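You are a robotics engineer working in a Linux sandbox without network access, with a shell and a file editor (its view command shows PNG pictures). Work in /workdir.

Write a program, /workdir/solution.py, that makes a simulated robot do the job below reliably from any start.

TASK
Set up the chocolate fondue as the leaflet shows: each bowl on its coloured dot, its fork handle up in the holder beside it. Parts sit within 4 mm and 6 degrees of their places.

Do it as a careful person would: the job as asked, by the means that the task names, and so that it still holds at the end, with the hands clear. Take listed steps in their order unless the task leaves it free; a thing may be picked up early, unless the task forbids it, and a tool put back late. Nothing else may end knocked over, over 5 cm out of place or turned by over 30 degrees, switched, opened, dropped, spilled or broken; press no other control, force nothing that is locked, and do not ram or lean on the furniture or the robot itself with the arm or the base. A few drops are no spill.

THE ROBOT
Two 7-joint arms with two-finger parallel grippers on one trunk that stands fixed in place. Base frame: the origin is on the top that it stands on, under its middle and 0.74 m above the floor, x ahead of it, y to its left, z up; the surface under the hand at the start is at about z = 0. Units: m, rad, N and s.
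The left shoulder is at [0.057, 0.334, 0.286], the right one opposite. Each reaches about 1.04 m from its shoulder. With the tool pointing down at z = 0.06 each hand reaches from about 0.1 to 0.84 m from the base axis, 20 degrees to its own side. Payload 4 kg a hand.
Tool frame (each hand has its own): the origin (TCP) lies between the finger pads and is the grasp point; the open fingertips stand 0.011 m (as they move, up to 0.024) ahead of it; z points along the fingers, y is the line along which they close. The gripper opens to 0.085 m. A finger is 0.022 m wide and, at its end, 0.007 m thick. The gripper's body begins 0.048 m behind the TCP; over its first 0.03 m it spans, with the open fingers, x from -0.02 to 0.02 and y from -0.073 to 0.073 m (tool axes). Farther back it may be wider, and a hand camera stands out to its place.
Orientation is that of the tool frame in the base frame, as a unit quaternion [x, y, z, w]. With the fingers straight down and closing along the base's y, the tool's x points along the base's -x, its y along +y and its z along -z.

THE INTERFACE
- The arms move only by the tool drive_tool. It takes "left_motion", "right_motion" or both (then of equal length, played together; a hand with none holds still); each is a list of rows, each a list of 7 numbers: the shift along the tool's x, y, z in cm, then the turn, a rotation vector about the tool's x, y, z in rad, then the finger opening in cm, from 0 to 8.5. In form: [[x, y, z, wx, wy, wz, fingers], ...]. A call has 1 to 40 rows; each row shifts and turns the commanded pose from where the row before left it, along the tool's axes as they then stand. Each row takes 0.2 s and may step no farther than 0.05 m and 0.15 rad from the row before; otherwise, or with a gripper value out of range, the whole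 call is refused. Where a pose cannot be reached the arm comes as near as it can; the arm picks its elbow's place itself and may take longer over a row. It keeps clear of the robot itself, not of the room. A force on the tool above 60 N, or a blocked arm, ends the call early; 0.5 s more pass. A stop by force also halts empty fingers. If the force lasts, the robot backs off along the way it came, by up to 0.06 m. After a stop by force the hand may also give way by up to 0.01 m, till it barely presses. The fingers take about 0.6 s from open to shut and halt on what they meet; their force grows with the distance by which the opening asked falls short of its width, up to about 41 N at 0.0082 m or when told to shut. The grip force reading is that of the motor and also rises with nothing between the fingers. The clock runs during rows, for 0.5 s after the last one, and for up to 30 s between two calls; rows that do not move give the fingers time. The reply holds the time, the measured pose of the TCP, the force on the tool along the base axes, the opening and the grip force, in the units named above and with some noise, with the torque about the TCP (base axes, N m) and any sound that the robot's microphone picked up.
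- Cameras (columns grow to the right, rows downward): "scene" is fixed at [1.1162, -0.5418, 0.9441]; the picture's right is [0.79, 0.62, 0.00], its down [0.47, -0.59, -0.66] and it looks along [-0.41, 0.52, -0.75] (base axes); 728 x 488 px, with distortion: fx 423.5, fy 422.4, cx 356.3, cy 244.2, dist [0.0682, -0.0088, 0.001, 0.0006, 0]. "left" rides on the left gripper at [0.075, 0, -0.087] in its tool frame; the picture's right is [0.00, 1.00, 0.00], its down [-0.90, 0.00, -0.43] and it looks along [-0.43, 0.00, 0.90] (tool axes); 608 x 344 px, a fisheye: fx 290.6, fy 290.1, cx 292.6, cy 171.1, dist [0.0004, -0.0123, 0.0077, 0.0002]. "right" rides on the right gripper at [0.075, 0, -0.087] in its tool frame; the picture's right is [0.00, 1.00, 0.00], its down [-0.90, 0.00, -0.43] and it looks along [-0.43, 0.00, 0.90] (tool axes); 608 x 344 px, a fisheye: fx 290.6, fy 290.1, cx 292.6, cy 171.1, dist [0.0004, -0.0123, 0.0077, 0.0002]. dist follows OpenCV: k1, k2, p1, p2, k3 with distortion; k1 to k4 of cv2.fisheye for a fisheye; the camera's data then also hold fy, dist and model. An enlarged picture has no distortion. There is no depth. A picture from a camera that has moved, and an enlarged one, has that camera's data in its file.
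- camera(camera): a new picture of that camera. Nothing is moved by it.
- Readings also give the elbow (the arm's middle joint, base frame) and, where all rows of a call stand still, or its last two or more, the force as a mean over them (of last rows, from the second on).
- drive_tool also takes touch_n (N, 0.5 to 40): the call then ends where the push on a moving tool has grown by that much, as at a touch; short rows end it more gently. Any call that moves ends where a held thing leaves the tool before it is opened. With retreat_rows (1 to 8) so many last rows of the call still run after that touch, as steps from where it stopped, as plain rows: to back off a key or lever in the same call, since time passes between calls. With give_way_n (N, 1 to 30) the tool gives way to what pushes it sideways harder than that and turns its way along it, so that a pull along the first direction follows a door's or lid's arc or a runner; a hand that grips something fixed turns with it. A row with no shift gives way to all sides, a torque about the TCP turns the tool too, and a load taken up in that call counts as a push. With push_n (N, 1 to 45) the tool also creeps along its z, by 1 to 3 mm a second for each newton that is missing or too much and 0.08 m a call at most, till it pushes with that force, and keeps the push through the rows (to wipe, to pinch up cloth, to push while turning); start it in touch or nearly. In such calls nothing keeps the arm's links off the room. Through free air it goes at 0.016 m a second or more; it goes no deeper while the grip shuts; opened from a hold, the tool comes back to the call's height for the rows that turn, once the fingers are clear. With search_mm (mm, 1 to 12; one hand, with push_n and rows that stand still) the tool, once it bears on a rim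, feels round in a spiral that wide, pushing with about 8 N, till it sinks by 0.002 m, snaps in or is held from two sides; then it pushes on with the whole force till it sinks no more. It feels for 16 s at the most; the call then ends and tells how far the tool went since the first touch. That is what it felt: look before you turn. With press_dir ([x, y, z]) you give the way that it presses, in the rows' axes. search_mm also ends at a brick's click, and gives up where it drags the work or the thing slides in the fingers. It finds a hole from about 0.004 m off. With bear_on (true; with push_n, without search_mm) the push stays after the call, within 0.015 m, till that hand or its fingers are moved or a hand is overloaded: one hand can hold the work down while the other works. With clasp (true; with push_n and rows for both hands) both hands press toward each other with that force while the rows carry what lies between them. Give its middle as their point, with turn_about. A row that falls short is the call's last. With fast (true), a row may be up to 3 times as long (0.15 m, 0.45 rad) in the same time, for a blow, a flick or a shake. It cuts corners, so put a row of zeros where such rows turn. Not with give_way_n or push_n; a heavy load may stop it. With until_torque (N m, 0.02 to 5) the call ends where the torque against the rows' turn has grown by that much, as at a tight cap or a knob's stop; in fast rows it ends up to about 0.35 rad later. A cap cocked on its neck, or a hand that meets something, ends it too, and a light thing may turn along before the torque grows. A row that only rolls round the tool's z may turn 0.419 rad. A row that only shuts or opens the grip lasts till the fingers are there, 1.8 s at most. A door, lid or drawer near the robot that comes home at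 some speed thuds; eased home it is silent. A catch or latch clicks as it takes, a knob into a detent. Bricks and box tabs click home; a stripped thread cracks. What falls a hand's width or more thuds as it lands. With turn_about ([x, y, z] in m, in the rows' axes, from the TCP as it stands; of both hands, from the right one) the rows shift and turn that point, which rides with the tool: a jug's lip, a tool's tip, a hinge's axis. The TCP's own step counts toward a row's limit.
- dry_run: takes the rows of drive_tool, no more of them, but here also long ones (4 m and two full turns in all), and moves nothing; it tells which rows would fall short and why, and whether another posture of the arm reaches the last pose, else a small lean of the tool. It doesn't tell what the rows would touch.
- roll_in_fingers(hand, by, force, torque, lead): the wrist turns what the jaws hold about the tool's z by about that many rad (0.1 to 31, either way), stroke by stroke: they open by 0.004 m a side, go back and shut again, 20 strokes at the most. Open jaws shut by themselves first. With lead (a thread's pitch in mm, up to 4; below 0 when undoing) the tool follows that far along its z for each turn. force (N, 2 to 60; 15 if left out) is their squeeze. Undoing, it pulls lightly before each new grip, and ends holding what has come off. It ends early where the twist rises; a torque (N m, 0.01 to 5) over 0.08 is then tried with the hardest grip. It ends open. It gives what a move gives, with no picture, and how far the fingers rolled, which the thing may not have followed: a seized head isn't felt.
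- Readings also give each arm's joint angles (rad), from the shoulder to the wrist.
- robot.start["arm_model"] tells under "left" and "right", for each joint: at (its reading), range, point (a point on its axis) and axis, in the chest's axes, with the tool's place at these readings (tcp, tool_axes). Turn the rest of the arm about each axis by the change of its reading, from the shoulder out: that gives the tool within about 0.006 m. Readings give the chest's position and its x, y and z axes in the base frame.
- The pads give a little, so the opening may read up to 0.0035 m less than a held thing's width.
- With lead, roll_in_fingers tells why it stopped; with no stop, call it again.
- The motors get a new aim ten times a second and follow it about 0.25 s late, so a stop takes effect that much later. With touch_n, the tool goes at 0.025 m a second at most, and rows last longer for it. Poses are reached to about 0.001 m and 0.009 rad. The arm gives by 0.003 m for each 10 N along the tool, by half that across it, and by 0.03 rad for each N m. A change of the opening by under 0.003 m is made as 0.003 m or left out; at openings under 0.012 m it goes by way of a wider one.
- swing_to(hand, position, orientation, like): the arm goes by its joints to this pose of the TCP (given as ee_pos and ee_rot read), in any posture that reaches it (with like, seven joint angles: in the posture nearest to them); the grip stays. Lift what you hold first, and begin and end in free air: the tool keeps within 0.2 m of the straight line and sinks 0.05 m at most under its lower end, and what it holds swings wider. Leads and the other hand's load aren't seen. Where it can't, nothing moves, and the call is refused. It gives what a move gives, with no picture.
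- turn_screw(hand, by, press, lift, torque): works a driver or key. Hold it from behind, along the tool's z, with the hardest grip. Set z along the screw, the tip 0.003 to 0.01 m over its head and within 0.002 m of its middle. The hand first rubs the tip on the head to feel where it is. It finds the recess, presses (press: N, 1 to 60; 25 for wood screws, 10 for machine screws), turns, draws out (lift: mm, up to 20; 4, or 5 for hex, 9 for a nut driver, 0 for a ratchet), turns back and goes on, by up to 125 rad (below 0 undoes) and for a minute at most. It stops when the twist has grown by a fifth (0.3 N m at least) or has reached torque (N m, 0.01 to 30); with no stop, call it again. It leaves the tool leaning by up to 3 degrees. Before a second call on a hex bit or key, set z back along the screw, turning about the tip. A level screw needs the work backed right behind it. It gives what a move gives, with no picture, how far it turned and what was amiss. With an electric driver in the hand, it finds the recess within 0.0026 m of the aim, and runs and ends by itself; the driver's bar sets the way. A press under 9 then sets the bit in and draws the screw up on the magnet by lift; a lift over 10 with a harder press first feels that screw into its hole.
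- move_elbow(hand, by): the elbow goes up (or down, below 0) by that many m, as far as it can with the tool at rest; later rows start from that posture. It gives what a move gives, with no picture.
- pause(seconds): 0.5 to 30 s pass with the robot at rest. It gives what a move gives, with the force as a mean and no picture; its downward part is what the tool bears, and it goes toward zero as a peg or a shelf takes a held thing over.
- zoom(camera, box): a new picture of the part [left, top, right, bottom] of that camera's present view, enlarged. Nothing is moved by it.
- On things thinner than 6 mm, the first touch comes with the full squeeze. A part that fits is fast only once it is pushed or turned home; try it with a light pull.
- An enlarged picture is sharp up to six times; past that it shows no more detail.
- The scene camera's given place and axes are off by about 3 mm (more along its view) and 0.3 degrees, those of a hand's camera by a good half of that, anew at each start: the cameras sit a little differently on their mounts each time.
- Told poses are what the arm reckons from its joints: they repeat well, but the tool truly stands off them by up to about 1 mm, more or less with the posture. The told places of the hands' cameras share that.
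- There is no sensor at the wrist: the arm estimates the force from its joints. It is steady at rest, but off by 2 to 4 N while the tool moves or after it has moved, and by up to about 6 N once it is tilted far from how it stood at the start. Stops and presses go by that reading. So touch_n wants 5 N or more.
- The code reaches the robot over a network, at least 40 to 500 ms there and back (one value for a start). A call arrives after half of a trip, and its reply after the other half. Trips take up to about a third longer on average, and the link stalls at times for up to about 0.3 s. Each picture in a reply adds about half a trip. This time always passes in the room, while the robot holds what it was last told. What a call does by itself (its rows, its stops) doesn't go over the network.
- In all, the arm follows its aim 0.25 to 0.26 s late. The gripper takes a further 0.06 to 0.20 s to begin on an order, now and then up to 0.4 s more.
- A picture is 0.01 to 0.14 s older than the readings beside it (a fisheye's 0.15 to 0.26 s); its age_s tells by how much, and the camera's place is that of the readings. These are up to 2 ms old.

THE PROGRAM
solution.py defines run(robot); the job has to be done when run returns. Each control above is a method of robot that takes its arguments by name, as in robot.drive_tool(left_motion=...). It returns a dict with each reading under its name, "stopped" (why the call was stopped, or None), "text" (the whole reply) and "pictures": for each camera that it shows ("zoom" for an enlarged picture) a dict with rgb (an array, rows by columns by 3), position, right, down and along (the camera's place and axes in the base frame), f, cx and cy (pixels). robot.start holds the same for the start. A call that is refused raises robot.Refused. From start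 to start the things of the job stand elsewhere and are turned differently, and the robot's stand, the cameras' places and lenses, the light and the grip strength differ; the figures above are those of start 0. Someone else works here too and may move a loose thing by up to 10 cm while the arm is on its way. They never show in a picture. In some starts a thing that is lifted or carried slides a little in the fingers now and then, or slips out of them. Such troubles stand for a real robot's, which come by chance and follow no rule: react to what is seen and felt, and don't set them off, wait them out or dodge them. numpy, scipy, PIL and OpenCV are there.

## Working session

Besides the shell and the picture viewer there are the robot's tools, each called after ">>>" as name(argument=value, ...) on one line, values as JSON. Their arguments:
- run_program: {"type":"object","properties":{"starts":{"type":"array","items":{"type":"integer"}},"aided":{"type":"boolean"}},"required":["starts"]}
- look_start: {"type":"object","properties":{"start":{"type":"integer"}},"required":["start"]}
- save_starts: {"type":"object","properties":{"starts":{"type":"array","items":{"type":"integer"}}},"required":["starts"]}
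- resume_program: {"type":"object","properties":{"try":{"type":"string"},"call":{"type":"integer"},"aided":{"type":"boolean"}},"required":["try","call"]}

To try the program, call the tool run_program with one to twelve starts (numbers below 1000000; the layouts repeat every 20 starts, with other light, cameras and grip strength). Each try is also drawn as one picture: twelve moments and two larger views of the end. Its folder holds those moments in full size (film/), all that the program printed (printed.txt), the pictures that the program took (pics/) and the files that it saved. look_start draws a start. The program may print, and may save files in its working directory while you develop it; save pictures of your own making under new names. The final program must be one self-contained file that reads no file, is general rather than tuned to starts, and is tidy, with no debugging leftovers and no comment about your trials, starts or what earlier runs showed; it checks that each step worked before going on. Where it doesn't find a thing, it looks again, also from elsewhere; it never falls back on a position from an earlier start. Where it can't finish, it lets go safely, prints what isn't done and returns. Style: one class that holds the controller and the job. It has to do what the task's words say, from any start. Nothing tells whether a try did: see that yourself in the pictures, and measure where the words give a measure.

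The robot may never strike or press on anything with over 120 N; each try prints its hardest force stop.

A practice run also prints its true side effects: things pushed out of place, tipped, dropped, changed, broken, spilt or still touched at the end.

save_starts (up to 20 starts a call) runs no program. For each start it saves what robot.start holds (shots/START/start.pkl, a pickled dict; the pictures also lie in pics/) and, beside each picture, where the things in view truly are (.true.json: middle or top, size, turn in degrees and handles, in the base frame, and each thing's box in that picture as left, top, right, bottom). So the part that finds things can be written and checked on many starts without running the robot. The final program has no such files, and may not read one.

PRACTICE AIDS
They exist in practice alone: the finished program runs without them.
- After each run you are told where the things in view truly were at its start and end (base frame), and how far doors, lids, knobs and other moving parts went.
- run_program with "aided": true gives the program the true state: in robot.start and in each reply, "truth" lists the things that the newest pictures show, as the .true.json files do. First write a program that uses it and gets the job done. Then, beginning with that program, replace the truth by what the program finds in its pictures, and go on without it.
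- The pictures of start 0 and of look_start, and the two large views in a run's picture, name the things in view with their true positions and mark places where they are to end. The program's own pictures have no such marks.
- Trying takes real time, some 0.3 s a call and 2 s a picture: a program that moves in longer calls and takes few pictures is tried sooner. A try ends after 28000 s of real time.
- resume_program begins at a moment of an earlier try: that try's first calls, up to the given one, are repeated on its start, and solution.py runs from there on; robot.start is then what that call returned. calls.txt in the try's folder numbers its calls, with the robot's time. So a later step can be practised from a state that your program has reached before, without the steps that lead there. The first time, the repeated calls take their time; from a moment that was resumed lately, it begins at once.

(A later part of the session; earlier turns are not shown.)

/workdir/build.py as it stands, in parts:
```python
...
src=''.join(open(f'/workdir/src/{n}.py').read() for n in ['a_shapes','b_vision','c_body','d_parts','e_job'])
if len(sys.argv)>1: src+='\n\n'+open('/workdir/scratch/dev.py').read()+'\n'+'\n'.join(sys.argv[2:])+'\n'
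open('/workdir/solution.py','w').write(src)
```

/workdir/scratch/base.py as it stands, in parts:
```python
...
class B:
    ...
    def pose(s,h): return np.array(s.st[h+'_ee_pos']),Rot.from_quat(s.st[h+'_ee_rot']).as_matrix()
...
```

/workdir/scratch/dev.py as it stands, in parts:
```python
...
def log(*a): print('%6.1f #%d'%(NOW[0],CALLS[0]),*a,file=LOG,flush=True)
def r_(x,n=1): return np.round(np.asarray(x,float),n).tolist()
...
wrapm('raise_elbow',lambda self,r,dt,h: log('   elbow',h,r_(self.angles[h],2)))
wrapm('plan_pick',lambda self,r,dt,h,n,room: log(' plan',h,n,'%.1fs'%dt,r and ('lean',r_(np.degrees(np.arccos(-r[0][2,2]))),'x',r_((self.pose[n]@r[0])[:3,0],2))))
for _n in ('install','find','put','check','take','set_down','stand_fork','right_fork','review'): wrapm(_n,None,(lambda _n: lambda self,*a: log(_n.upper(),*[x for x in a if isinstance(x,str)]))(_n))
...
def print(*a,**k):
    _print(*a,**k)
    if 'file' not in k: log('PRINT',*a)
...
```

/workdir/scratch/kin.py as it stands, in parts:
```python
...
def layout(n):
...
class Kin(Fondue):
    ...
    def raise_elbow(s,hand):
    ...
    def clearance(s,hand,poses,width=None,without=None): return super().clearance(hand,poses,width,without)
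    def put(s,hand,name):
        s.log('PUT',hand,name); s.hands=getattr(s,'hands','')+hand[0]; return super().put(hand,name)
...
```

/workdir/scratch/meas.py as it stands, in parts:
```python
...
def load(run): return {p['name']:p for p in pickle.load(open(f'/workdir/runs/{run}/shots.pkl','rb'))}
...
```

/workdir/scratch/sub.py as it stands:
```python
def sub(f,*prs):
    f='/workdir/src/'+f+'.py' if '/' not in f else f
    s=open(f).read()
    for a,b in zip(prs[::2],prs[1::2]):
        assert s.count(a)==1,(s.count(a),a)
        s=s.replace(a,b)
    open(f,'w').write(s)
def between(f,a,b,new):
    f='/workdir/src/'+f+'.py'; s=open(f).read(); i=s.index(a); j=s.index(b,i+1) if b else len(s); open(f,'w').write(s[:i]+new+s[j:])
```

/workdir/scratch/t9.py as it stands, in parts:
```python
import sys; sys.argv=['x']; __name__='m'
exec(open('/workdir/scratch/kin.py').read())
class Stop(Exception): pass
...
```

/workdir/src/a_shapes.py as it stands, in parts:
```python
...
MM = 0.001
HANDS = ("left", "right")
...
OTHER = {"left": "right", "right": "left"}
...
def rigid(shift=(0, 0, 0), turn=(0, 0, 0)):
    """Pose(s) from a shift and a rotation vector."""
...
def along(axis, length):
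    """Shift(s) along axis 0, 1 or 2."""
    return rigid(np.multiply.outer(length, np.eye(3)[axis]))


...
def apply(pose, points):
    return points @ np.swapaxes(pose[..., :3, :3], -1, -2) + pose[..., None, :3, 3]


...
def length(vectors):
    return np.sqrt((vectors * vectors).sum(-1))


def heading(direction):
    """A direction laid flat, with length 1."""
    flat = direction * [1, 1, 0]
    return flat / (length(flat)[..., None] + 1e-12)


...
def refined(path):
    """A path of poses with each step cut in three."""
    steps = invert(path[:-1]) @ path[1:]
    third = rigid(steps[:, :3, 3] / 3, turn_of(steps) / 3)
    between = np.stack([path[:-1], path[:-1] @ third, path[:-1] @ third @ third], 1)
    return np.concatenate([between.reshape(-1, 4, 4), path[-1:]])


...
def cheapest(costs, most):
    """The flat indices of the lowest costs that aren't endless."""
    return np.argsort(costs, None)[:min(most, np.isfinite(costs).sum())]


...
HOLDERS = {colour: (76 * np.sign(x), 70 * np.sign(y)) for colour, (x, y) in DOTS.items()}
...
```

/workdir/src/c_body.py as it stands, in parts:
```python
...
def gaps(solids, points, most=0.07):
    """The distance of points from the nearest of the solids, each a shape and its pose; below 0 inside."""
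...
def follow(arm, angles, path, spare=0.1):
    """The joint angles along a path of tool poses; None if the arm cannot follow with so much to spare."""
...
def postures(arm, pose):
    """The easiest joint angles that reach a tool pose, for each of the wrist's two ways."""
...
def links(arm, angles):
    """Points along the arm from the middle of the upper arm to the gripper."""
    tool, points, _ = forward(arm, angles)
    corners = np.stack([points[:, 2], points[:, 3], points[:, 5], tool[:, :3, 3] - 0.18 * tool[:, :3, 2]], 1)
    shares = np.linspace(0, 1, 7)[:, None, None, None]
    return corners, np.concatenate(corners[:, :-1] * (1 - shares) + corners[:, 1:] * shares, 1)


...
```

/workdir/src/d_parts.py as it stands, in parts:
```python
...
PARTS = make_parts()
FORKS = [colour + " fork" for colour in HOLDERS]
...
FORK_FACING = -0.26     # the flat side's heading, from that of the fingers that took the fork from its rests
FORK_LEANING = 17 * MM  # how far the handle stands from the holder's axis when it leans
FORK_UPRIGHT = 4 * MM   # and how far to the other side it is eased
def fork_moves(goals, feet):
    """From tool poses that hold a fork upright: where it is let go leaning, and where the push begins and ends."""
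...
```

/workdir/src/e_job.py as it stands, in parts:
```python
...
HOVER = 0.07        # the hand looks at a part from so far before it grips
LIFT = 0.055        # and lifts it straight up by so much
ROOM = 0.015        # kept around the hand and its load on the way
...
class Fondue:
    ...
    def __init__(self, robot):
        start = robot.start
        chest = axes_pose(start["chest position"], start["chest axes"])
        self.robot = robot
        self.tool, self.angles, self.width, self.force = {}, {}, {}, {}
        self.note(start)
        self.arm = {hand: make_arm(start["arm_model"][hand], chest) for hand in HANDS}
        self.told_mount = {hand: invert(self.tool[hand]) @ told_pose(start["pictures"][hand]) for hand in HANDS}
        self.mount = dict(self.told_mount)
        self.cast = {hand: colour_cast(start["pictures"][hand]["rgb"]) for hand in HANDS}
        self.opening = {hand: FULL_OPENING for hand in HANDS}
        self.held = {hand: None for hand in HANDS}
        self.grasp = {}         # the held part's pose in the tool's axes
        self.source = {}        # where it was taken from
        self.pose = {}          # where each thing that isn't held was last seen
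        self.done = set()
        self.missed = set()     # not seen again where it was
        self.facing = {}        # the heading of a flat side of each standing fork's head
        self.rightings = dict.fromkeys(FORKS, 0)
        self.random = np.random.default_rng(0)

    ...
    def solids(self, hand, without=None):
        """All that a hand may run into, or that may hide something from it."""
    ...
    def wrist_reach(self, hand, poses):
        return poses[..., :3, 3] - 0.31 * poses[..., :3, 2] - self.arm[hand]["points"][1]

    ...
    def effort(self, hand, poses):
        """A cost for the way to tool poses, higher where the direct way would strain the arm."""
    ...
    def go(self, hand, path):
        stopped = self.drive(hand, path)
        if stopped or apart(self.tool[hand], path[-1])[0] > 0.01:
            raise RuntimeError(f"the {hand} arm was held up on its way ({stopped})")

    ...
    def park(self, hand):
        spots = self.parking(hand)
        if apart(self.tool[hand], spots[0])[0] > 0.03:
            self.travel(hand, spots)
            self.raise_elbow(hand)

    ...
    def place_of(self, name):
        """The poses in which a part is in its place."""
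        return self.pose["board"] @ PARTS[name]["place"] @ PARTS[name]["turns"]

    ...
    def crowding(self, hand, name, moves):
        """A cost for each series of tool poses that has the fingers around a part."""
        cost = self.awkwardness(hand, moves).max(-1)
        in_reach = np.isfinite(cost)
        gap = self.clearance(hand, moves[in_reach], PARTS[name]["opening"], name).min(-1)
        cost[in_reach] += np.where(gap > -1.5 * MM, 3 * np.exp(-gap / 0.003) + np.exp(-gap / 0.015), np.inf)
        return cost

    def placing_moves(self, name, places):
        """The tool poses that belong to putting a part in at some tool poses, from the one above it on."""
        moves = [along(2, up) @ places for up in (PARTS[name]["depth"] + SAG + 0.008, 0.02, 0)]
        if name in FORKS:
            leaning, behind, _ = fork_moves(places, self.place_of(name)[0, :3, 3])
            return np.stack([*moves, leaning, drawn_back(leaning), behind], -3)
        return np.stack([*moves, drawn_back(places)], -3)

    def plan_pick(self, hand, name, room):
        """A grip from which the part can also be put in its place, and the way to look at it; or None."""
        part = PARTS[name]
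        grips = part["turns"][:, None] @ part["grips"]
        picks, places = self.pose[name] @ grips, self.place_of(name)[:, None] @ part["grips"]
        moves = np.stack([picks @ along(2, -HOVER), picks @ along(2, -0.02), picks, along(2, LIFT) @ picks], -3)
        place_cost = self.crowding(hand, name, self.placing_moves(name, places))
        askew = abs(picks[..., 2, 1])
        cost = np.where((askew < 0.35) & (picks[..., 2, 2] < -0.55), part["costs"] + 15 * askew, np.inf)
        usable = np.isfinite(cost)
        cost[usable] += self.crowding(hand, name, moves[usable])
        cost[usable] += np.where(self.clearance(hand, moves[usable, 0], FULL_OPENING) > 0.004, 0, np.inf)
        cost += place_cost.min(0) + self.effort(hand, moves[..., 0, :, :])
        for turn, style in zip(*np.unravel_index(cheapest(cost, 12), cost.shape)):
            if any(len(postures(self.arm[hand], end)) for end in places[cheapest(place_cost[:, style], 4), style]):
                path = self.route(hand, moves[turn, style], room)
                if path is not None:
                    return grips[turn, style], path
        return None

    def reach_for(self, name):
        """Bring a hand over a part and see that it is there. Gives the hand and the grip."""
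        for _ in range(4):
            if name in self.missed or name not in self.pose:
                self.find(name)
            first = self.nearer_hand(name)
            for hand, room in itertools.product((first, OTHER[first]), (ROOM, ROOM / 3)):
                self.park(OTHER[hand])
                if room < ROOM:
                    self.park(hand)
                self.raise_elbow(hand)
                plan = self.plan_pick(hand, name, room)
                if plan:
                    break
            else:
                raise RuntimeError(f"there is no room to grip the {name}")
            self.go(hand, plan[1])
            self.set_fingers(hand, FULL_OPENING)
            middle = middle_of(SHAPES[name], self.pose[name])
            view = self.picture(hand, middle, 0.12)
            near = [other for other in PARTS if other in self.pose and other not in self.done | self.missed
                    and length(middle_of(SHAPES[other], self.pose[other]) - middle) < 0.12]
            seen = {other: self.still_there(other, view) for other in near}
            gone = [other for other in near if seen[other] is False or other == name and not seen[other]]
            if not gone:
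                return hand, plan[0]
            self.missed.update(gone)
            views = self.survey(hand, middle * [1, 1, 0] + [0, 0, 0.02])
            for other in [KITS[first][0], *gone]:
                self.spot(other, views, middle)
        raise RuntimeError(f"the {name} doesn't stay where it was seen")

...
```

View /workdir/runs/025_start14/film.png

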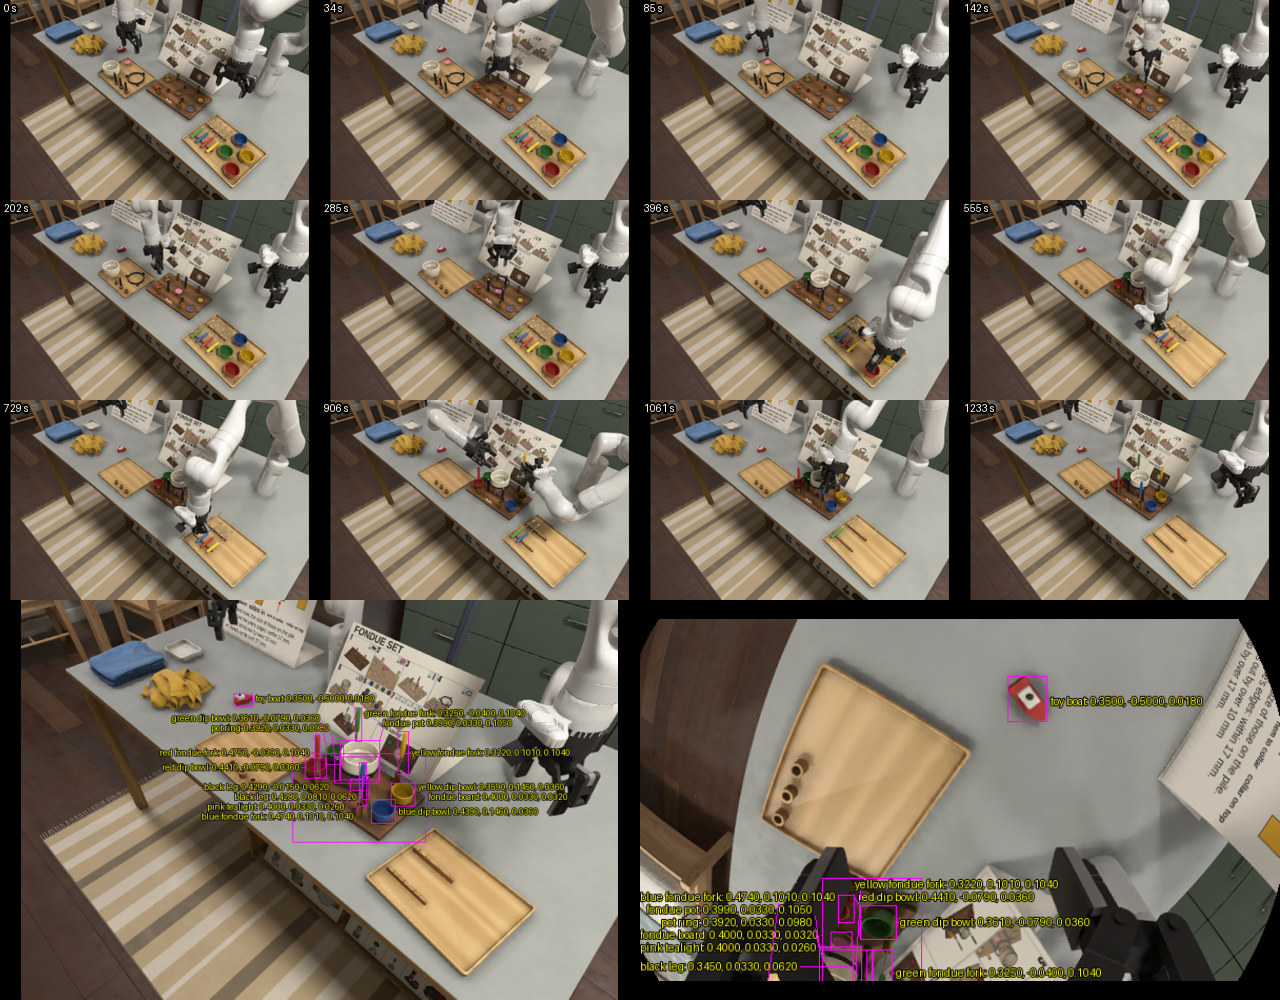

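```bash
cd /workdir && sed -n 451,464p runs/025_start14/log.txt | cut -c1-170; grep -n "INSTALL green fork" runs/025_start14/log.txt | tail -2;  awk '/INSTALL green fork/{n++} n==6' runs/025_start14/log.txt | grep -v " m[0-9]* .*bowl" | cut -c1-175 | head -48
```

```text
 555.0 #256 PUT left green fork
 555.0 #256    elbow left [0.31, 0.77, 0.28, 1.45, -0.22, 1.07, 0.15]
 555.0 #256    elbow left [0.31, 0.77, 0.28, 1.45, -0.22, 1.07, 0.15]
 557.7 #257    drive r 3  [420.0, -420.0, 300.0] err [-0.4, 0.1, 0.5] 0.003 w85.2 F [-0.5, -0.6, 1.1] 
 557.7 #257    elbow left [0.3, 0.77, 0.28, 1.45, -0.22, 1.07, 0.15]
 557.7 #257    elbow left [0.3, 0.77, 0.28, 1.45, -0.22, 1.07, 0.15]
 561.3 #258    drive l 6  [568.0, 244.0, 136.0] err [-0.2, -1.0, 0.5] 0.000 w11.5 F [0.9, -1.4, -1.2] 
 561.3 #258    elbow left [0.32, 0.73, 0.29, 1.38, -0.21, 1.18, 0.12]
 561.3 #258    elbow left [0.32, 0.73, 0.29, 1.38, -0.21, 1.18, 0.12]
 566.1 #259    drive l 14  [420.0, 420.0, 300.0] err [-0.2, -0.4, -0.2] 0.006 w11.5 F [0.7, -1.0, -1.8] 
 566.1 #259    elbow left [0.13, 0.17, 0.44, 1.71, -0.07, 1.28, 0.33]
 566.1 #259    elbow left [0.13, 0.17, 0.44, 1.71, -0.07, 1.28, 0.33]
 566.1 #259 PRINT green fork: the left arm finds no free way
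 566.1 #259 SET_DOWN left
826:1094.1 #464 INSTALL green fork
880:1186.9 #498 INSTALL green fork
1094.1 #464 INSTALL green fork
1094.1 #464 TAKE green fork
1103.6 #465    drive r 16  [421.0, -420.0, 301.0] err [1.0, 0.5, 0.6] 0.003 w85.2 F [-0.6, 0.0, -0.4] [-0.1, 0.2, 0.2, 1.7, -0.0, 1.3, 1.8]
1103.6 #465    elbow right [-0.11, 0.17, 0.16, 1.7, -0.03, 1.28, 1.85]
1104.7 #466    elbow left [0.2, 0.18, 0.53, 1.7, -0.09, 1.29, 1.93]
1104.7 #466  plan left green fork 0.4s None
1106.2 #467    elbow left [0.2, 0.18, 0.53, 1.7, -0.09, 1.29, 1.93]
1106.2 #467  plan left green fork 0.4s None
1106.2 #467    elbow right [-0.11, 0.17, 0.16, 1.7, -0.03, 1.28, 1.85]
1106.2 #467  plan right green fork 0.5s ('lean', 90.0, 'x', [0.99, -0.13, 0.0])
1113.0 #468    drive r 24  [513.0, 238.0, 108.0] err [0.5, 0.0, -0.4] 0.004 w85.2 F [0.9, -0.4, 0.8] [1.0, 1.0, 0.3, 0.9, -0.5, 1.1, -0.8]
1113.0 #469   m219 green fork [83] e0.82 p0.79 s0.93 d [-0.3, -0.4, -0.1] [-0.0, -0.0, 0.2] err[1.1, -0.4, -0.4] tilt 90
1115.2 #470    drive r 1  [513.0, 238.0, 108.0] err [0.0, -0.2, -0.4] 0.001 w17.5 F [0.8, -0.5, 0.8] 
1116.9 #471    drive r 4  [514.0, 248.0, 70.0] err [0.2, 0.3, 0.5] 0.008 w17.5 F [0.3, 0.0, 2.4] 
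1119.1 #472    drive r 7 {'touch_n': 9} [514.0, 252.0, 52.0] err [0.1, -0.6, -0.1] 0.009 w17.5 F [-0.2, 0.6, -0.3] 
1120.9 #473    drive r 5 {'touch_n': 9} [515.0, 255.0, 41.0] err [-0.1, -0.2, -0.0] 0.007 w17.5 F [0.6, -0.5, 1.7] 
1122.3 #474    drive r 1  [515.0, 256.0, 41.0] err [0.3, 0.9, 0.4] 0.000 w12.0 F [-1.0, -0.2, 0.1] 
1124.5 #475    drive r 7  [514.0, 256.0, 96.0] err [-0.4, -0.5, 0.4] 0.002 w11.5 F [-0.2, -1.1, 0.4] 
1124.5 #475 PUT right green fork
1133.2 #476    drive r 38  [335.0, -54.0, 205.0] err [0.4, -0.3, -0.5] 0.007 w11.5 F [3.2, 0.6, 4.2] [-0.4, 1.1, -0.6, 1.9, -0.8, 1.3, 2.6]
1139.8 #477    drive l 28  [336.0, 12.0, 274.0] err [2.2, -0.7, -0.3] 0.005 w85.2 F [0.9, 0.2, 0.3] [1.0, 0.2, 0.4, 1.8, -0.4, 1.1, -1.8]
1143.9 #479    drive l 14  [374.0, -21.0, 274.0] err [0.0, -0.0, -0.3] 0.009 w85.2 F [-0.4, -1.3, -0.9] 
1143.9 #480   m220 green fork [84, 85] e0.88 p0.49 s0.65 d [0.8, -0.9, -0.6] [0.0, -0.0, -0.0] err[0.8, -0.0, 0.3] tilt 0
1143.9 #480   m221 board [84, 85] e0.42 p0.38 s0.18 d [-0.0, -0.3, -0.1] [-0.0, -0.0, 0.0] err[0.0, -0.3, -0.7] tilt 0
1143.9 #480   m222 board [84, 85] e0.42 p0.38 s0.18 d [-0.0, -0.4, -0.1] [-0.0, -0.0, 0.0] err[0.0, -0.3, -0.7] tilt 0
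1148.9 #481    drive r 7 {'touch_n': 8} [334.0, -53.0, 193.0] err [0.7, 0.1, 0.3] 0.005 w11.5 F [2.0, 0.5, 4.7] 
1150.5 #482    drive r 4 {'touch_n': 8} [334.0, -52.0, 187.0] err [0.1, 0.4, 0.1] 0.002 w11.5 F [0.8, 2.0, 5.4] 
1152.1 #483    drive r 4 {'touch_n': 8} [333.0, -53.0, 182.0] err [-0.3, -0.1, -0.6] 0.009 w11.5 F [0.3, 2.2, 5.0] 
1156.1 #484    drive r 16 {'touch_n': 8} [333.0, -53.0, 143.0] err [-0.0, -0.1, 0.9] 0.004 w12.0 F [3.1, 0.8, 3.6] 
1156.1 #484 STAND_FORK right green fork
1158.5 #485    drive r 8  [338.0, -60.0, 136.0] err [-0.0, -0.1, -0.4] 0.005 w11.5 F [0.5, 1.6, 2.3] 
1160.4 #486    stopped: stopped in row 5 (right hand): the force on the tool changed by as much as was asked; the commanded pose now l
1160.4 #486    drive r 6 {'touch_n': 8} [338.0, -60.0, 132.0] err [0.1, -0.2, 8.3] 0.007 w11.5 F [0.8, 2.1, 2.7] 
1161.6 #487    drive r 1  [338.0, -60.0, 132.0] err [0.0, 0.0, 0.0] 0.002 w30.0 F [1.0, 1.9, 2.6] 
1163.4 #488    drive r 5  [353.0, -86.0, 130.0] err [-0.1, -0.2, 0.5] 0.003 w30.0 F [2.9, 2.4, 4.0] 
1165.0 #489    drive r 4  [345.0, -85.0, 129.0] err [-0.5, 0.8, -0.8] 0.003 w30.0 F [1.8, 2.4, 6.1] 
1166.5 #490    drive r 1  [345.0, -85.0, 129.0] err [0.0, 0.0, 0.1] 0.000 w0.0 F [1.9, 2.4, 6.1] 
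1169.5 #491    drive r 11  [338.0, -59.0, 130.0] err [0.0, -0.5, 0.7] 0.003 w0.0 F [4.0, 1.7, 4.4] 
1171.4 #492    drive r 5  [354.0, -84.0, 130.0] err [0.6, 0.1, -0.2] 0.007 w0.0 F [2.1, 1.4, 3.7] 
1171.4 #492 CHECK left green fork
1173.3 #493    drive l 5  [373.0, -20.0, 309.0] err [-0.0, -0.0, 0.2] 0.001 w85.2 F [0.7, -1.7, -1.0] 
1177.9 #495    drive l 16  [342.0, 59.0, 286.0] err [0.2, 0.4, 0.1] 0.004 w85.2 F [0.2, -2.6, 0.5] [0.6, 0.1, 0.4, 2.0, -0.7, 1.1, -1.3]
1177.9 #496   m223 board [86, 87] e0.38 p0.26 s0.16 d [0.0, -0.1, -0.1] [-0.0, -0.0, -0.0] err[0.1, -0.0, -0.7] tilt 0
1177.9 #496   m224 board [86, 87] e0.38 p0.26 s0.16 d [0.0, -0.1, -0.1] [-0.0, -0.0, -0.0] err[0.1, -0.0, -0.7] tilt 0
1177.9 #496   m225 green fork [86, 87] e0.74 p0.79 s0.97 d [0.0, -1.0, 0.4] [-7.3, -0.1, 0.0] err[-0.3, 1.0, 0.2] tilt 8
1177.9 #496   m226 green fork [86, 87] e0.80 p0.78 s0.97 d [0.6, -2.5, 0.7] [-7.8, -0.3, 0.0] err[0.0, 0.4, 0.4] tilt 8
1177.9 #496   m227 green fork [86, 87] e0.80 p0.78 s0.95 d [-0.0, -0.1, 0.0] [-0.0, 0.0, -0.0] err[-0.0, 0.3, 0.4] tilt 8
1177.9 #496  placed green fork False 9.1mm 7.8deg TRUE 8.7mm 8deg
```

```bash
cd /workdir && cat > scratch/t1.py <<'E'
from vt import *
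for s in (14,7):
    D=pickle.load(open(f'/workdir/runs/025_start{s}/dev.pkl','rb'))
    b=D['pose']['board']; last={}; held={}
    for v in D['views']:
        for t in v['truth'] or []:
            if 'fondue fork' in t['name'] and t['tilt']<30:
                c=t['name'].split()[0]; h=apply(b,np.array([[*HOLDERS[c],0]])*MM)[0]
                L=v['tool']['left']; hd=np.degrees(np.arctan2(L[1,2],L[0,2])); d=(np.array(t['centre'])-h)[:2]*1000
                if t['foot_top_z'][0]>0.022:
                    held[c]=hd
                    if last.get(c)!='h': print(s,v['call'],c,'held heading %.0f pitch %.0f'%(hd,np.degrees(np.arcsin(L[2,2]))),'xup %.0f'%L[2,0],'thin rel %.0f'%((t['yaw']-90-hd+90)%180-90),t['tilt']); last[c]='h'
                elif last.get(c)!=tuple(d.round()):
                    a=np.radians(held[c]); print(s,v['call'],c,'  ahead/side',np.round([d@[np.cos(a),np.sin(a)],d@[-np.sin(a),np.cos(a)]],1),'tilt',t['tilt'],'thin rel %.0f'%((t['yaw']-90-held[c]+90)%180-90)); last[c]=tuple(d.round())
E
cd scratch && python3 t1.py
```

```text
14 344 red held heading -104 pitch -7 xup 1 thin rel -15 0
14 360 red   ahead/side [0.7 4.5] tilt 4 thin rel -14
14 376 red   ahead/side [ 3.1 -1.1] tilt 1 thin rel -17
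14 391 yellow held heading -120 pitch -7 xup 1 thin rel -15 1
14 407 yellow   ahead/side [ 1.8 -0.6] tilt 1 thin rel -16
14 423 blue held heading -104 pitch -7 xup 1 thin rel -15 0
14 439 yellow   ahead/side [ 0.4 -0.2] tilt 0 thin rel -16
14 439 blue   ahead/side [0.6 4.9] tilt 4 thin rel -13
14 456 yellow   ahead/side [ 1.8 -0.6] tilt 0 thin rel -16
14 456 blue   ahead/side [ 3.  -0.7] tilt 1 thin rel -18
14 478 green held heading -100 pitch -73 xup -0 thin rel 17 0
14 494 green   ahead/side [-3.4 -8.1] tilt 8 thin rel 75
14 511 green   ahead/side [0.6 2.2] tilt 1 thin rel 75
7 269 green held heading -88 pitch -7 xup 1 thin rel -15 0
7 285 green   ahead/side [ 3.2 -0.6] tilt 1 thin rel -17
7 301 red held heading -103 pitch -7 xup 1 thin rel -15 1
7 317 red   ahead/side [-0.4  5.6] tilt 4 thin rel -11
7 334 red   ahead/side [ 3.1 -0.8] tilt 1 thin rel -18
7 349 red   ahead/side [-2.4  1. ] tilt 1 thin rel -21
7 366 yellow held heading -88 pitch -7 xup 1 thin rel -16 0
7 382 yellow   ahead/side [ 4.1 -1.4] tilt 2 thin rel -14
7 400 blue held heading -88 pitch -7 xup 1 thin rel -15 0
7 416 blue   ahead/side [ 3.8 -1.3] tilt 1 thin rel -11
```

```bash
cd /workdir && cat > scratch/ed.py <<'E'
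from sub import *
between('d_parts','def fork_moves','# Room that is kept','''def fork_moves(goals, foot):
    """From tool poses that hold a fork upright: where it is let go leaning, and where the push begins and ends."""
    ahead = heading(goals[..., :3, 2])
    leaning = rigid(foot + 1.5 * MM * ahead, 0.087 * np.cross(ahead, [0, 0, 1])) @ rigid(-foot) @ goals
    square = rigid(foot, [0, 0, FORK_FACING]) @ rigid(-foot) @ goals
    square[..., 2, 3] = foot[2] + 155 * MM
    facing = heading(square[..., :3, 2])
    return leaning, *(rigid((shift - 11.5 * MM) * facing) @ square for shift in (-FORK_LEANING - 7 * MM, FORK_UPRIGHT))


''')
E
cd scratch && python3 ed.py && cat > t2.py <<'E'
from kin import *
import io,contextlib
D=pickle.load(open('/workdir/runs/025_start14/dev.pkl','rb'))
k=Kin(14); k.pose=dict([m for m in D['meas'] if m['name']=='green fork' and len(m['views'])==1][1]['pose']); k.done=set(list(PARTS)[:10]); k.true=dict(k.pose); k.true['green fork']=layout(14)['green fork']; k.pose['green fork']=k.true['green fork']
print(k.pose.keys()); k.park('right'); k.park('left')
name='green fork'; part=PARTS[name]
for hand in HANDS:
    places=k.place_of(name)[:,None]@part['grips']; c=k.crowding(hand,name,k.placing_moves(name,places))
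    for t,s in zip(*np.unravel_index(cheapest(c,14),c.shape)):
        mv=k.placing_moves(name,places[t,s]); ps=postures(k.arm[hand],mv[0])
        print(hand,t,s,'cost %.1f'%c[t,s],'head %.0f'%np.degrees(np.arctan2(*places[t,s][1::-1,2])),'gap %.0f'%(1000*k.clearance(hand,mv,.018,name).min()),[(np.round(p,1).tolist(),round(1000*gaps(k.solids(hand),links(k.arm[hand],p[None])[1]).min()),follow(k.arm[hand],p,refined(mv)) is not None) for p in ps])
E
OMP_NUM_THREADS=1 python3 t2.py
```

```text
dict_keys(['board', 'fork tray', 'red fork', 'yellow fork', 'blue fork', 'pot tray', 'tealight', 'leg 1', 'leg 2', 'leg 3', 'ring', 'pot', 'green bowl', 'red bowl', 'yellow bowl', 'blue bowl', 'green fork'])
left 6 2 cost 5.2 head -89 gap 14 []
left 6 1 cost 5.9 head -89 gap 5 [([-0.5, 1.2, -1.0, 2.4, 1.3, -0.7, 0.4], 70, True)]
left 7 2 cost 6.7 head -74 gap 9 []
left 6 5 cost 7.4 head -89 gap 2 []
right 22 2 cost 0.2 head 151 gap 25 [([-0.2, 1.2, -0.9, 1.4, -0.3, 1.6, 2.1], 70, True)]
right 21 2 cost 0.2 head 136 gap 25 [([-0.3, 1.1, -0.8, 1.6, -0.5, 1.4, 2.2], 70, True), ([0.0, 0.9, -0.1, 1.7, 2.3, -1.7, -0.5], 70, True)]
right 23 2 cost 0.2 head 166 gap 25 []
right 21 1 cost 0.2 head 136 gap 24 [([-0.3, 1.2, -0.8, 1.6, -0.6, 1.4, 2.3], 70, True), ([-0.0, 1.0, -0.2, 1.6, 2.3, -1.8, -0.5], 70, True)]
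right 20 0 cost 0.2 head 121 gap 25 [([-0.5, 1.3, -0.9, 1.9, -0.7, 1.2, 2.5], 70, True), ([-0.1, 1.0, -0.2, 1.9, 2.1, -1.7, -0.3], 70, True)]
right 22 1 cost 0.2 head 151 gap 21 [([-0.2, 1.3, -0.9, 1.4, -0.4, 1.7, 2.1], 70, True)]
right 20 3 cost 0.3 head 121 gap 22 [([-0.6, 1.4, -1.0, 1.9, -0.5, 1.1, 2.3], 70, True), ([-0.1, 1.1, -0.1, 1.9, 2.1, -1.7, -0.2], 70, True)]
right 21 0 cost 0.3 head 136 gap 20 [([-0.4, 1.3, -0.8, 1.6, -0.6, 1.5, 2.3], 70, True), ([-0.0, 1.1, -0.3, 1.6, 2.2, -1.8, -0.5], 70, True)]
right 20 1 cost 0.3 head 121 gap 25 [([-0.5, 1.2, -0.9, 1.9, -0.7, 1.2, 2.4], 70, True), ([-0.1, 0.9, -0.2, 1.9, 2.1, -1.6, -0.4], 70, True)]
right 23 1 cost 0.3 head 166 gap 16 []
right 20 4 cost 0.4 head 121 gap 23 [([-0.5, 1.2, -0.9, 1.9, -0.6, 1.1, 2.4], 70, True), ([-0.1, 1.0, -0.2, 1.9, 2.1, -1.6, -0.3], 70, True)]
right 20 7 cost 0.4 head 121 gap 23 [([-0.5, 1.3, -0.9, 1.9, -0.6, 1.1, 2.4], 70, True), ([-0.1, 1.0, -0.1, 1.9, 2.1, -1.6, -0.3], 70, True)]
right 22 0 cost 0.4 head 151 gap 15 [([-0.2, 1.4, -0.9, 1.4, -0.4, 1.7, 2.1], 70, True)]
right 20 8 cost 0.4 head 121 gap 25 [([-0.5, 1.2, -0.9, 1.9, -0.6, 1.1, 2.4], 70, True), ([-0.1, 0.9, -0.1, 1.9, 2.1, -1.5, -0.3], 70, True)]
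```

```bash
cd /workdir && cat > scratch/ed.py <<'E'
from sub import *
sub('e_job','''    def plan_pick(self, hand, name, room):
        """A grip from which the part can also be put in its place, and the way to look at it; or None."""
''','''    def plan_pick(self, hand, name, room, most):
        """A grip from which the part can be put in its place at no more than some cost, and the way to it; or None."""
''',
'''        askew = abs(picks[..., 2, 1])
''','''        place_cost[place_cost > most] = np.inf
        askew = abs(picks[..., 2, 1])
''',
'''        cost += place_cost.min(0) + self.effort(hand, moves[..., 0, :, :])
''','''        cost += place_cost.min(0) + self.effort(hand, moves[..., 0, :, :])
        cost += 2 * self.grips_tried.get((hand, name), 0)
''',
'''                    return grips[turn, style], path
''','''                    return turn, style, path
''',
'''        self.rightings = dict''','''        self.grips_tried = {}   # how often each hand has used each grip on a part
        self.rightings = dict''',
'''            for hand, room in itertools.product((first, OTHER[first]), (ROOM, ROOM / 3)):
                self.park(OTHER[hand])
                if room < ROOM:
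                    self.park(hand)
                self.raise_elbow(hand)
                plan = self.plan_pick(hand, name, room)
                if plan:
                    break
            else:
                raise RuntimeError(f"there is no room to grip the {name}")
            self.go(hand, plan[1])
''','''            hands = sorted((first, OTHER[first]), key=lambda hand: np.sum(self.grips_tried.get((hand, name), 0)) // 2)
            for (room, most), hand in itertools.product([(ROOM, 3.5), (ROOM, np.inf), (ROOM / 3, np.inf)], hands):
                self.park(OTHER[hand])
                self.raise_elbow(hand)
                plan = self.plan_pick(hand, name, room, most)
                if plan:
                    break
            else:
                raise RuntimeError(f"there is no room to grip the {name}")
            turn, style, path = plan
            self.go(hand, path)
''',
'''                return hand, plan[0]
''','''                self.grips_tried.setdefault((hand, name), np.zeros(len(PARTS[name]["grips"])))[style] += 1
                return hand, PARTS[name]["turns"][turn] @ PARTS[name]["grips"][style]
''')
sub('/workdir/scratch/dev.py',"h,n,room: log(' plan',h,n,'%.1fs'%dt,r and ('lean',r_(np.degrees(np.arccos(-r[0][2,2]))),'x',r_((self.pose[n]@r[0])[:3,0],2))))","h,n,room,most: log(' plan',h,n,room,most,'%.1fs'%dt,r and r[:2]))")
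sub('/workdir/scratch/kin.py',"    def put(s,hand,name):","""    def plan_pick(s,hand,name,room,most):
        r=super().plan_pick(hand,name,room,most)
        if r and most>4: s.notes.append(f'costly {hand} {name} {r[1]}')
        return r
    def put(s,hand,name):""")
E
cd scratch && python3 ed.py && cd .. && time OMP_NUM_THREADS=1 python3 scratch/kin.py | sed "s/\['The fondue is set up.'\]/OK/; s/top .*, 60, \([0-9]*, [0-9]*, [0-9]*, [0-9]*\)\]/\1/"
```

```text
0 board [ 0.55 -0.01] rrrrrrlllll-86l-86l-116l-86 sim 672s cpu 16s 330, 230, 108, 188 OK ['tight left green fork None']
1 board [ 0.48 -0.01] rrrrrrlllll-90l-105l-105l-90 sim 661s cpu 17s 291, 283, 94, 187 OK []
2 board [0.5  0.04] rrrrrrlllll-92l-92l-92l-122 sim 665s cpu 18s 331, 95, 188, 106 OK ['tight left green fork None', 'tight left yellow fork None']
4 board [0.5  0.04] rrrrrrlllll-95l-95l-95l-110 sim 667s cpu 18s 332, 98, 95, 101 OK ['tight left green fork None', 'tight left blue fork None']
5 board [ 0.47 -0.  ] rrrrrrlllll-94l-94l-94l-124 sim 664s cpu 17s 331, 93, 188, 104 OK ['tight left green fork None', 'tight left yellow fork None']
6 board [ 0.46 -0.  ] rrrrrrlllll-109l-94l-94l-124 sim 661s cpu 18s 295, 98, 188, 126 OK ['tight left green fork None', 'tight left yellow fork None']
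7 board [0.53 0.04] rrrrrrlllll-88l-88l-118l-88 sim 691s cpu 20s 291, 231, 109, 188 OK ['noway left green fork 2', 'noway left green fork 2', 'noway left green fork 2']
9 board [ 0.58 -0.  ] rrrrrrlllll-88l-88l-103l-88 sim 667s cpu 15s 231, 291, 92, 188 OK ['tight left red fork None']
10 board [ 0.47 -0.01] rrrrrrlllll-106l-91l-61l-106 sim 668s cpu 17s 338, 291, 287, 270 OK ['tight left green fork None']
11 board [ 0.57 -0.01] rrrrrrlllll-91l-91l-91l-106 sim 673s cpu 16s 330, 92, 188, 103 OK ['tight left green fork None', 'tight left yellow fork None']
12 board [ 0.48 -0.01] rrrrrrlllll-90l-105l-120l-105 sim 668s cpu 16s 291, 332, 117, 189 OK ['tight left green fork None']
13 board [ 0.58 -0.01] rrrrrrlllll-90l-90l-105l-75 sim 663s cpu 15s 231, 273, 90, 188 OK []
14 board [0.4  0.03] rrrrrrllllr120l-105l-120l-105 sim 672s cpu 16s 233, 291, 99, 188 OK []
15 board [ 0.58 -0.01] rrrrrrlllll-90l-90l-105l-75 sim 669s cpu 15s 231, 278, 93, 188 OK []
16 board [ 0.48 -0.01] rrrrrrlllll-89l-104l-119l-104 sim 655s cpu 16s 291, 291, 99, 188 OK ['tight left green fork None']
17 board [0.51 0.04] rrrrrrlllll-91l-91l-91l-106 sim 676s cpu 17s 331, 91, 188, 105 OK ['tight left green fork None', 'tight left yellow fork None']
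18 board [ 0.58 -0.01] rrrrrrlllll-90l-90l-105l-75 sim 689s cpu 15s 103, 292, 101, 188 OK ['tight left green fork None', 'tight left red fork None']
19 board [ 0.58 -0.01] rrrrrrlllll-98l-83l-98 sim 628s cpu 28s top [60, 122, 122, 61, 132, 130, 60, 60, 159, 160, 91, 230, 91] ['yellow fork: there is no room to grip the yellow fork', 'yellow fork: there is no room to grip the yellow fork', 'yellow fork: there is no room to grip the yellow fork', 'Not done: yellow fork'] []
real	2m41.750s
user	4m57.808s
sys	0m6.270s
```

```bash
cd /workdir/scratch && cat > t2.py <<'E'
from kin import *
k=Kin(19); L=layout(19); k.pose=dict(L); k.done=set(list(PARTS)[:10])
for n in k.done: k.pose[n]=k.place_of(n)[0]
k.true=dict(k.pose); k.park('right'); k.park('left')
print([(n,np.round(k.place_of(n)[0,:2,3],3)) for n in FORKS])
name='yellow fork'; part=PARTS[name]
for pre in (0,1):
  if pre: k.pose['blue fork']=k.place_of('blue fork')[0]
  for hand in ['left']:
    places=k.place_of(name)[:,None]@part['grips']; c=k.crowding(hand,name,k.placing_moves(name,places))
    for t,s in zip(*np.unravel_index(cheapest(c,8),c.shape)):
        mv=k.placing_moves(name,places[t,s]); ps=postures(k.arm[hand],mv[0])
        print(hand,t,s,'cost %.1f'%c[t,s],'head %.0f'%np.degrees(np.arctan2(*places[t,s][1::-1,2])),'gap %.0f'%(1000*k.clearance(hand,mv,.018,name).min()),[(np.round(p,1).tolist(),round(1000*gaps(k.solids(hand),links(k.arm[hand],p[None])[1]).min()),follow(k.arm[hand],p,refined(mv)) is not None) for p in ps])
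    print(k.plan_pick('left',name,ROOM,np.inf) is not None)
grips = part["turns"][:, None] @ part["grips"]; picks=k.pose[name]@grips
moves = np.stack([picks @ along(2, -HOVER), picks @ along(2, -0.02), picks, along(2, LIFT) @ picks], -3)
t=np.argmin(picks[:,1,2,2]); print(np.round(length(k.wrist_reach('left',moves[t])),3)); print(k.crowding('left',name,moves[t]), np.round(k.pose[name][:3,3],3))
E
OMP_NUM_THREADS=1 python3 t2.py
```

```text
[('green fork', array([0.664, 0.05 ])), ('red fork', array([0.513, 0.071])), ('yellow fork', array([ 0.645, -0.089])), ('blue fork', array([ 0.494, -0.068]))]
False
False
[[0.576 0.572 0.572 0.58 ]
 [0.622 0.613 0.611 0.619]
 [0.668 0.654 0.65  0.657]
 [0.553 0.549 0.549 0.558]
 [0.6   0.591 0.588 0.597]
 [0.646 0.632 0.627 0.635]
 [0.534 0.53  0.529 0.539]
 [0.581 0.571 0.568 0.577]
 [0.626 0.612 0.607 0.615]]
[2.64264893 2.71336687 2.64264893        inf        inf        inf
 2.64264893 2.71336687 2.64264893] [0.511 0.339 0.023]
```

```bash
cd /workdir/scratch && cat >> t2.py <<'E'
del k.pose['blue fork']
places=k.place_of(name)[:,None]@part['grips']; mv=k.placing_moves(name,places)
for t in range(24):
    hd=np.degrees(np.arctan2(*places[t,1][1::-1,2]))
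    if -140<hd<20: print('%.0f'%hd,np.round(length(k.wrist_reach('left',mv[t,2])),2),np.round(1000*k.clearance('left',mv[t,2],.018,name)),np.round(1000*k.clearance('left',mv[t,0],.018,name)))
print(np.round(k.tool['right'][:3,3],2))
E
OMP_NUM_THREADS=1 python3 t2.py | tail -12
```

```text
 2.64264893 2.71336687 2.64264893] [0.511 0.339 0.023]
-8 [0.46 0.46 0.47 0.46 0.44 0.39] [  -7.  -38.  -50.  -79. -103.  -60.] [ -55.  -86.  -98. -122. -122. -106.]
7 [0.53 0.53 0.54 0.54 0.53 0.44] [  -7.  -38.  -50.  -80. -103.  -81.] [ -56.  -87.  -99. -122. -122. -123.]
-128 [0.8  0.81 0.81 0.82 0.83 0.9 ] [25. 25. 25. 25. 25. 25.] [25. 25. 20. 16. 21. 25.]
-113 [0.72 0.72 0.73 0.73 0.74 0.82] [25. 25. 25. 25. 25. 25.] [25. 25. 14. 10. 10. 25.]
-98 [0.64 0.64 0.64 0.65 0.65 0.74] [25. 25. 18. 14. 25. 25.] [25. 13. -2.  3.  4. 19.]
-83 [0.55 0.56 0.56 0.56 0.55 0.64] [25. 19. -0. -2. 15. 25.] [25. -5. -8. -9. -3. 13.]
-68 [0.48 0.48 0.48 0.48 0.46 0.55] [ 25.  19.   0. -10.  -1.  15.] [ 25.  -8. -12. -22. -10.  -2.]
-53 [0.42 0.42 0.43 0.42 0.4  0.46] [25. 24.  4. -5. -7. -4.] [ 25.   8.  -5. -19. -30. -11.]
-38 [0.4  0.4  0.4  0.39 0.36 0.4 ] [ 25.  18.   1. -21. -39.  -5.] [  1. -30. -42. -64. -87.  -9.]
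-23 [0.41 0.41 0.42 0.41 0.38 0.37] [ 13. -18. -30. -59. -81. -20.] [ -36.  -67.  -79. -102. -123.  -65.]
[ 0.42 -0.42  0.3 ]
```

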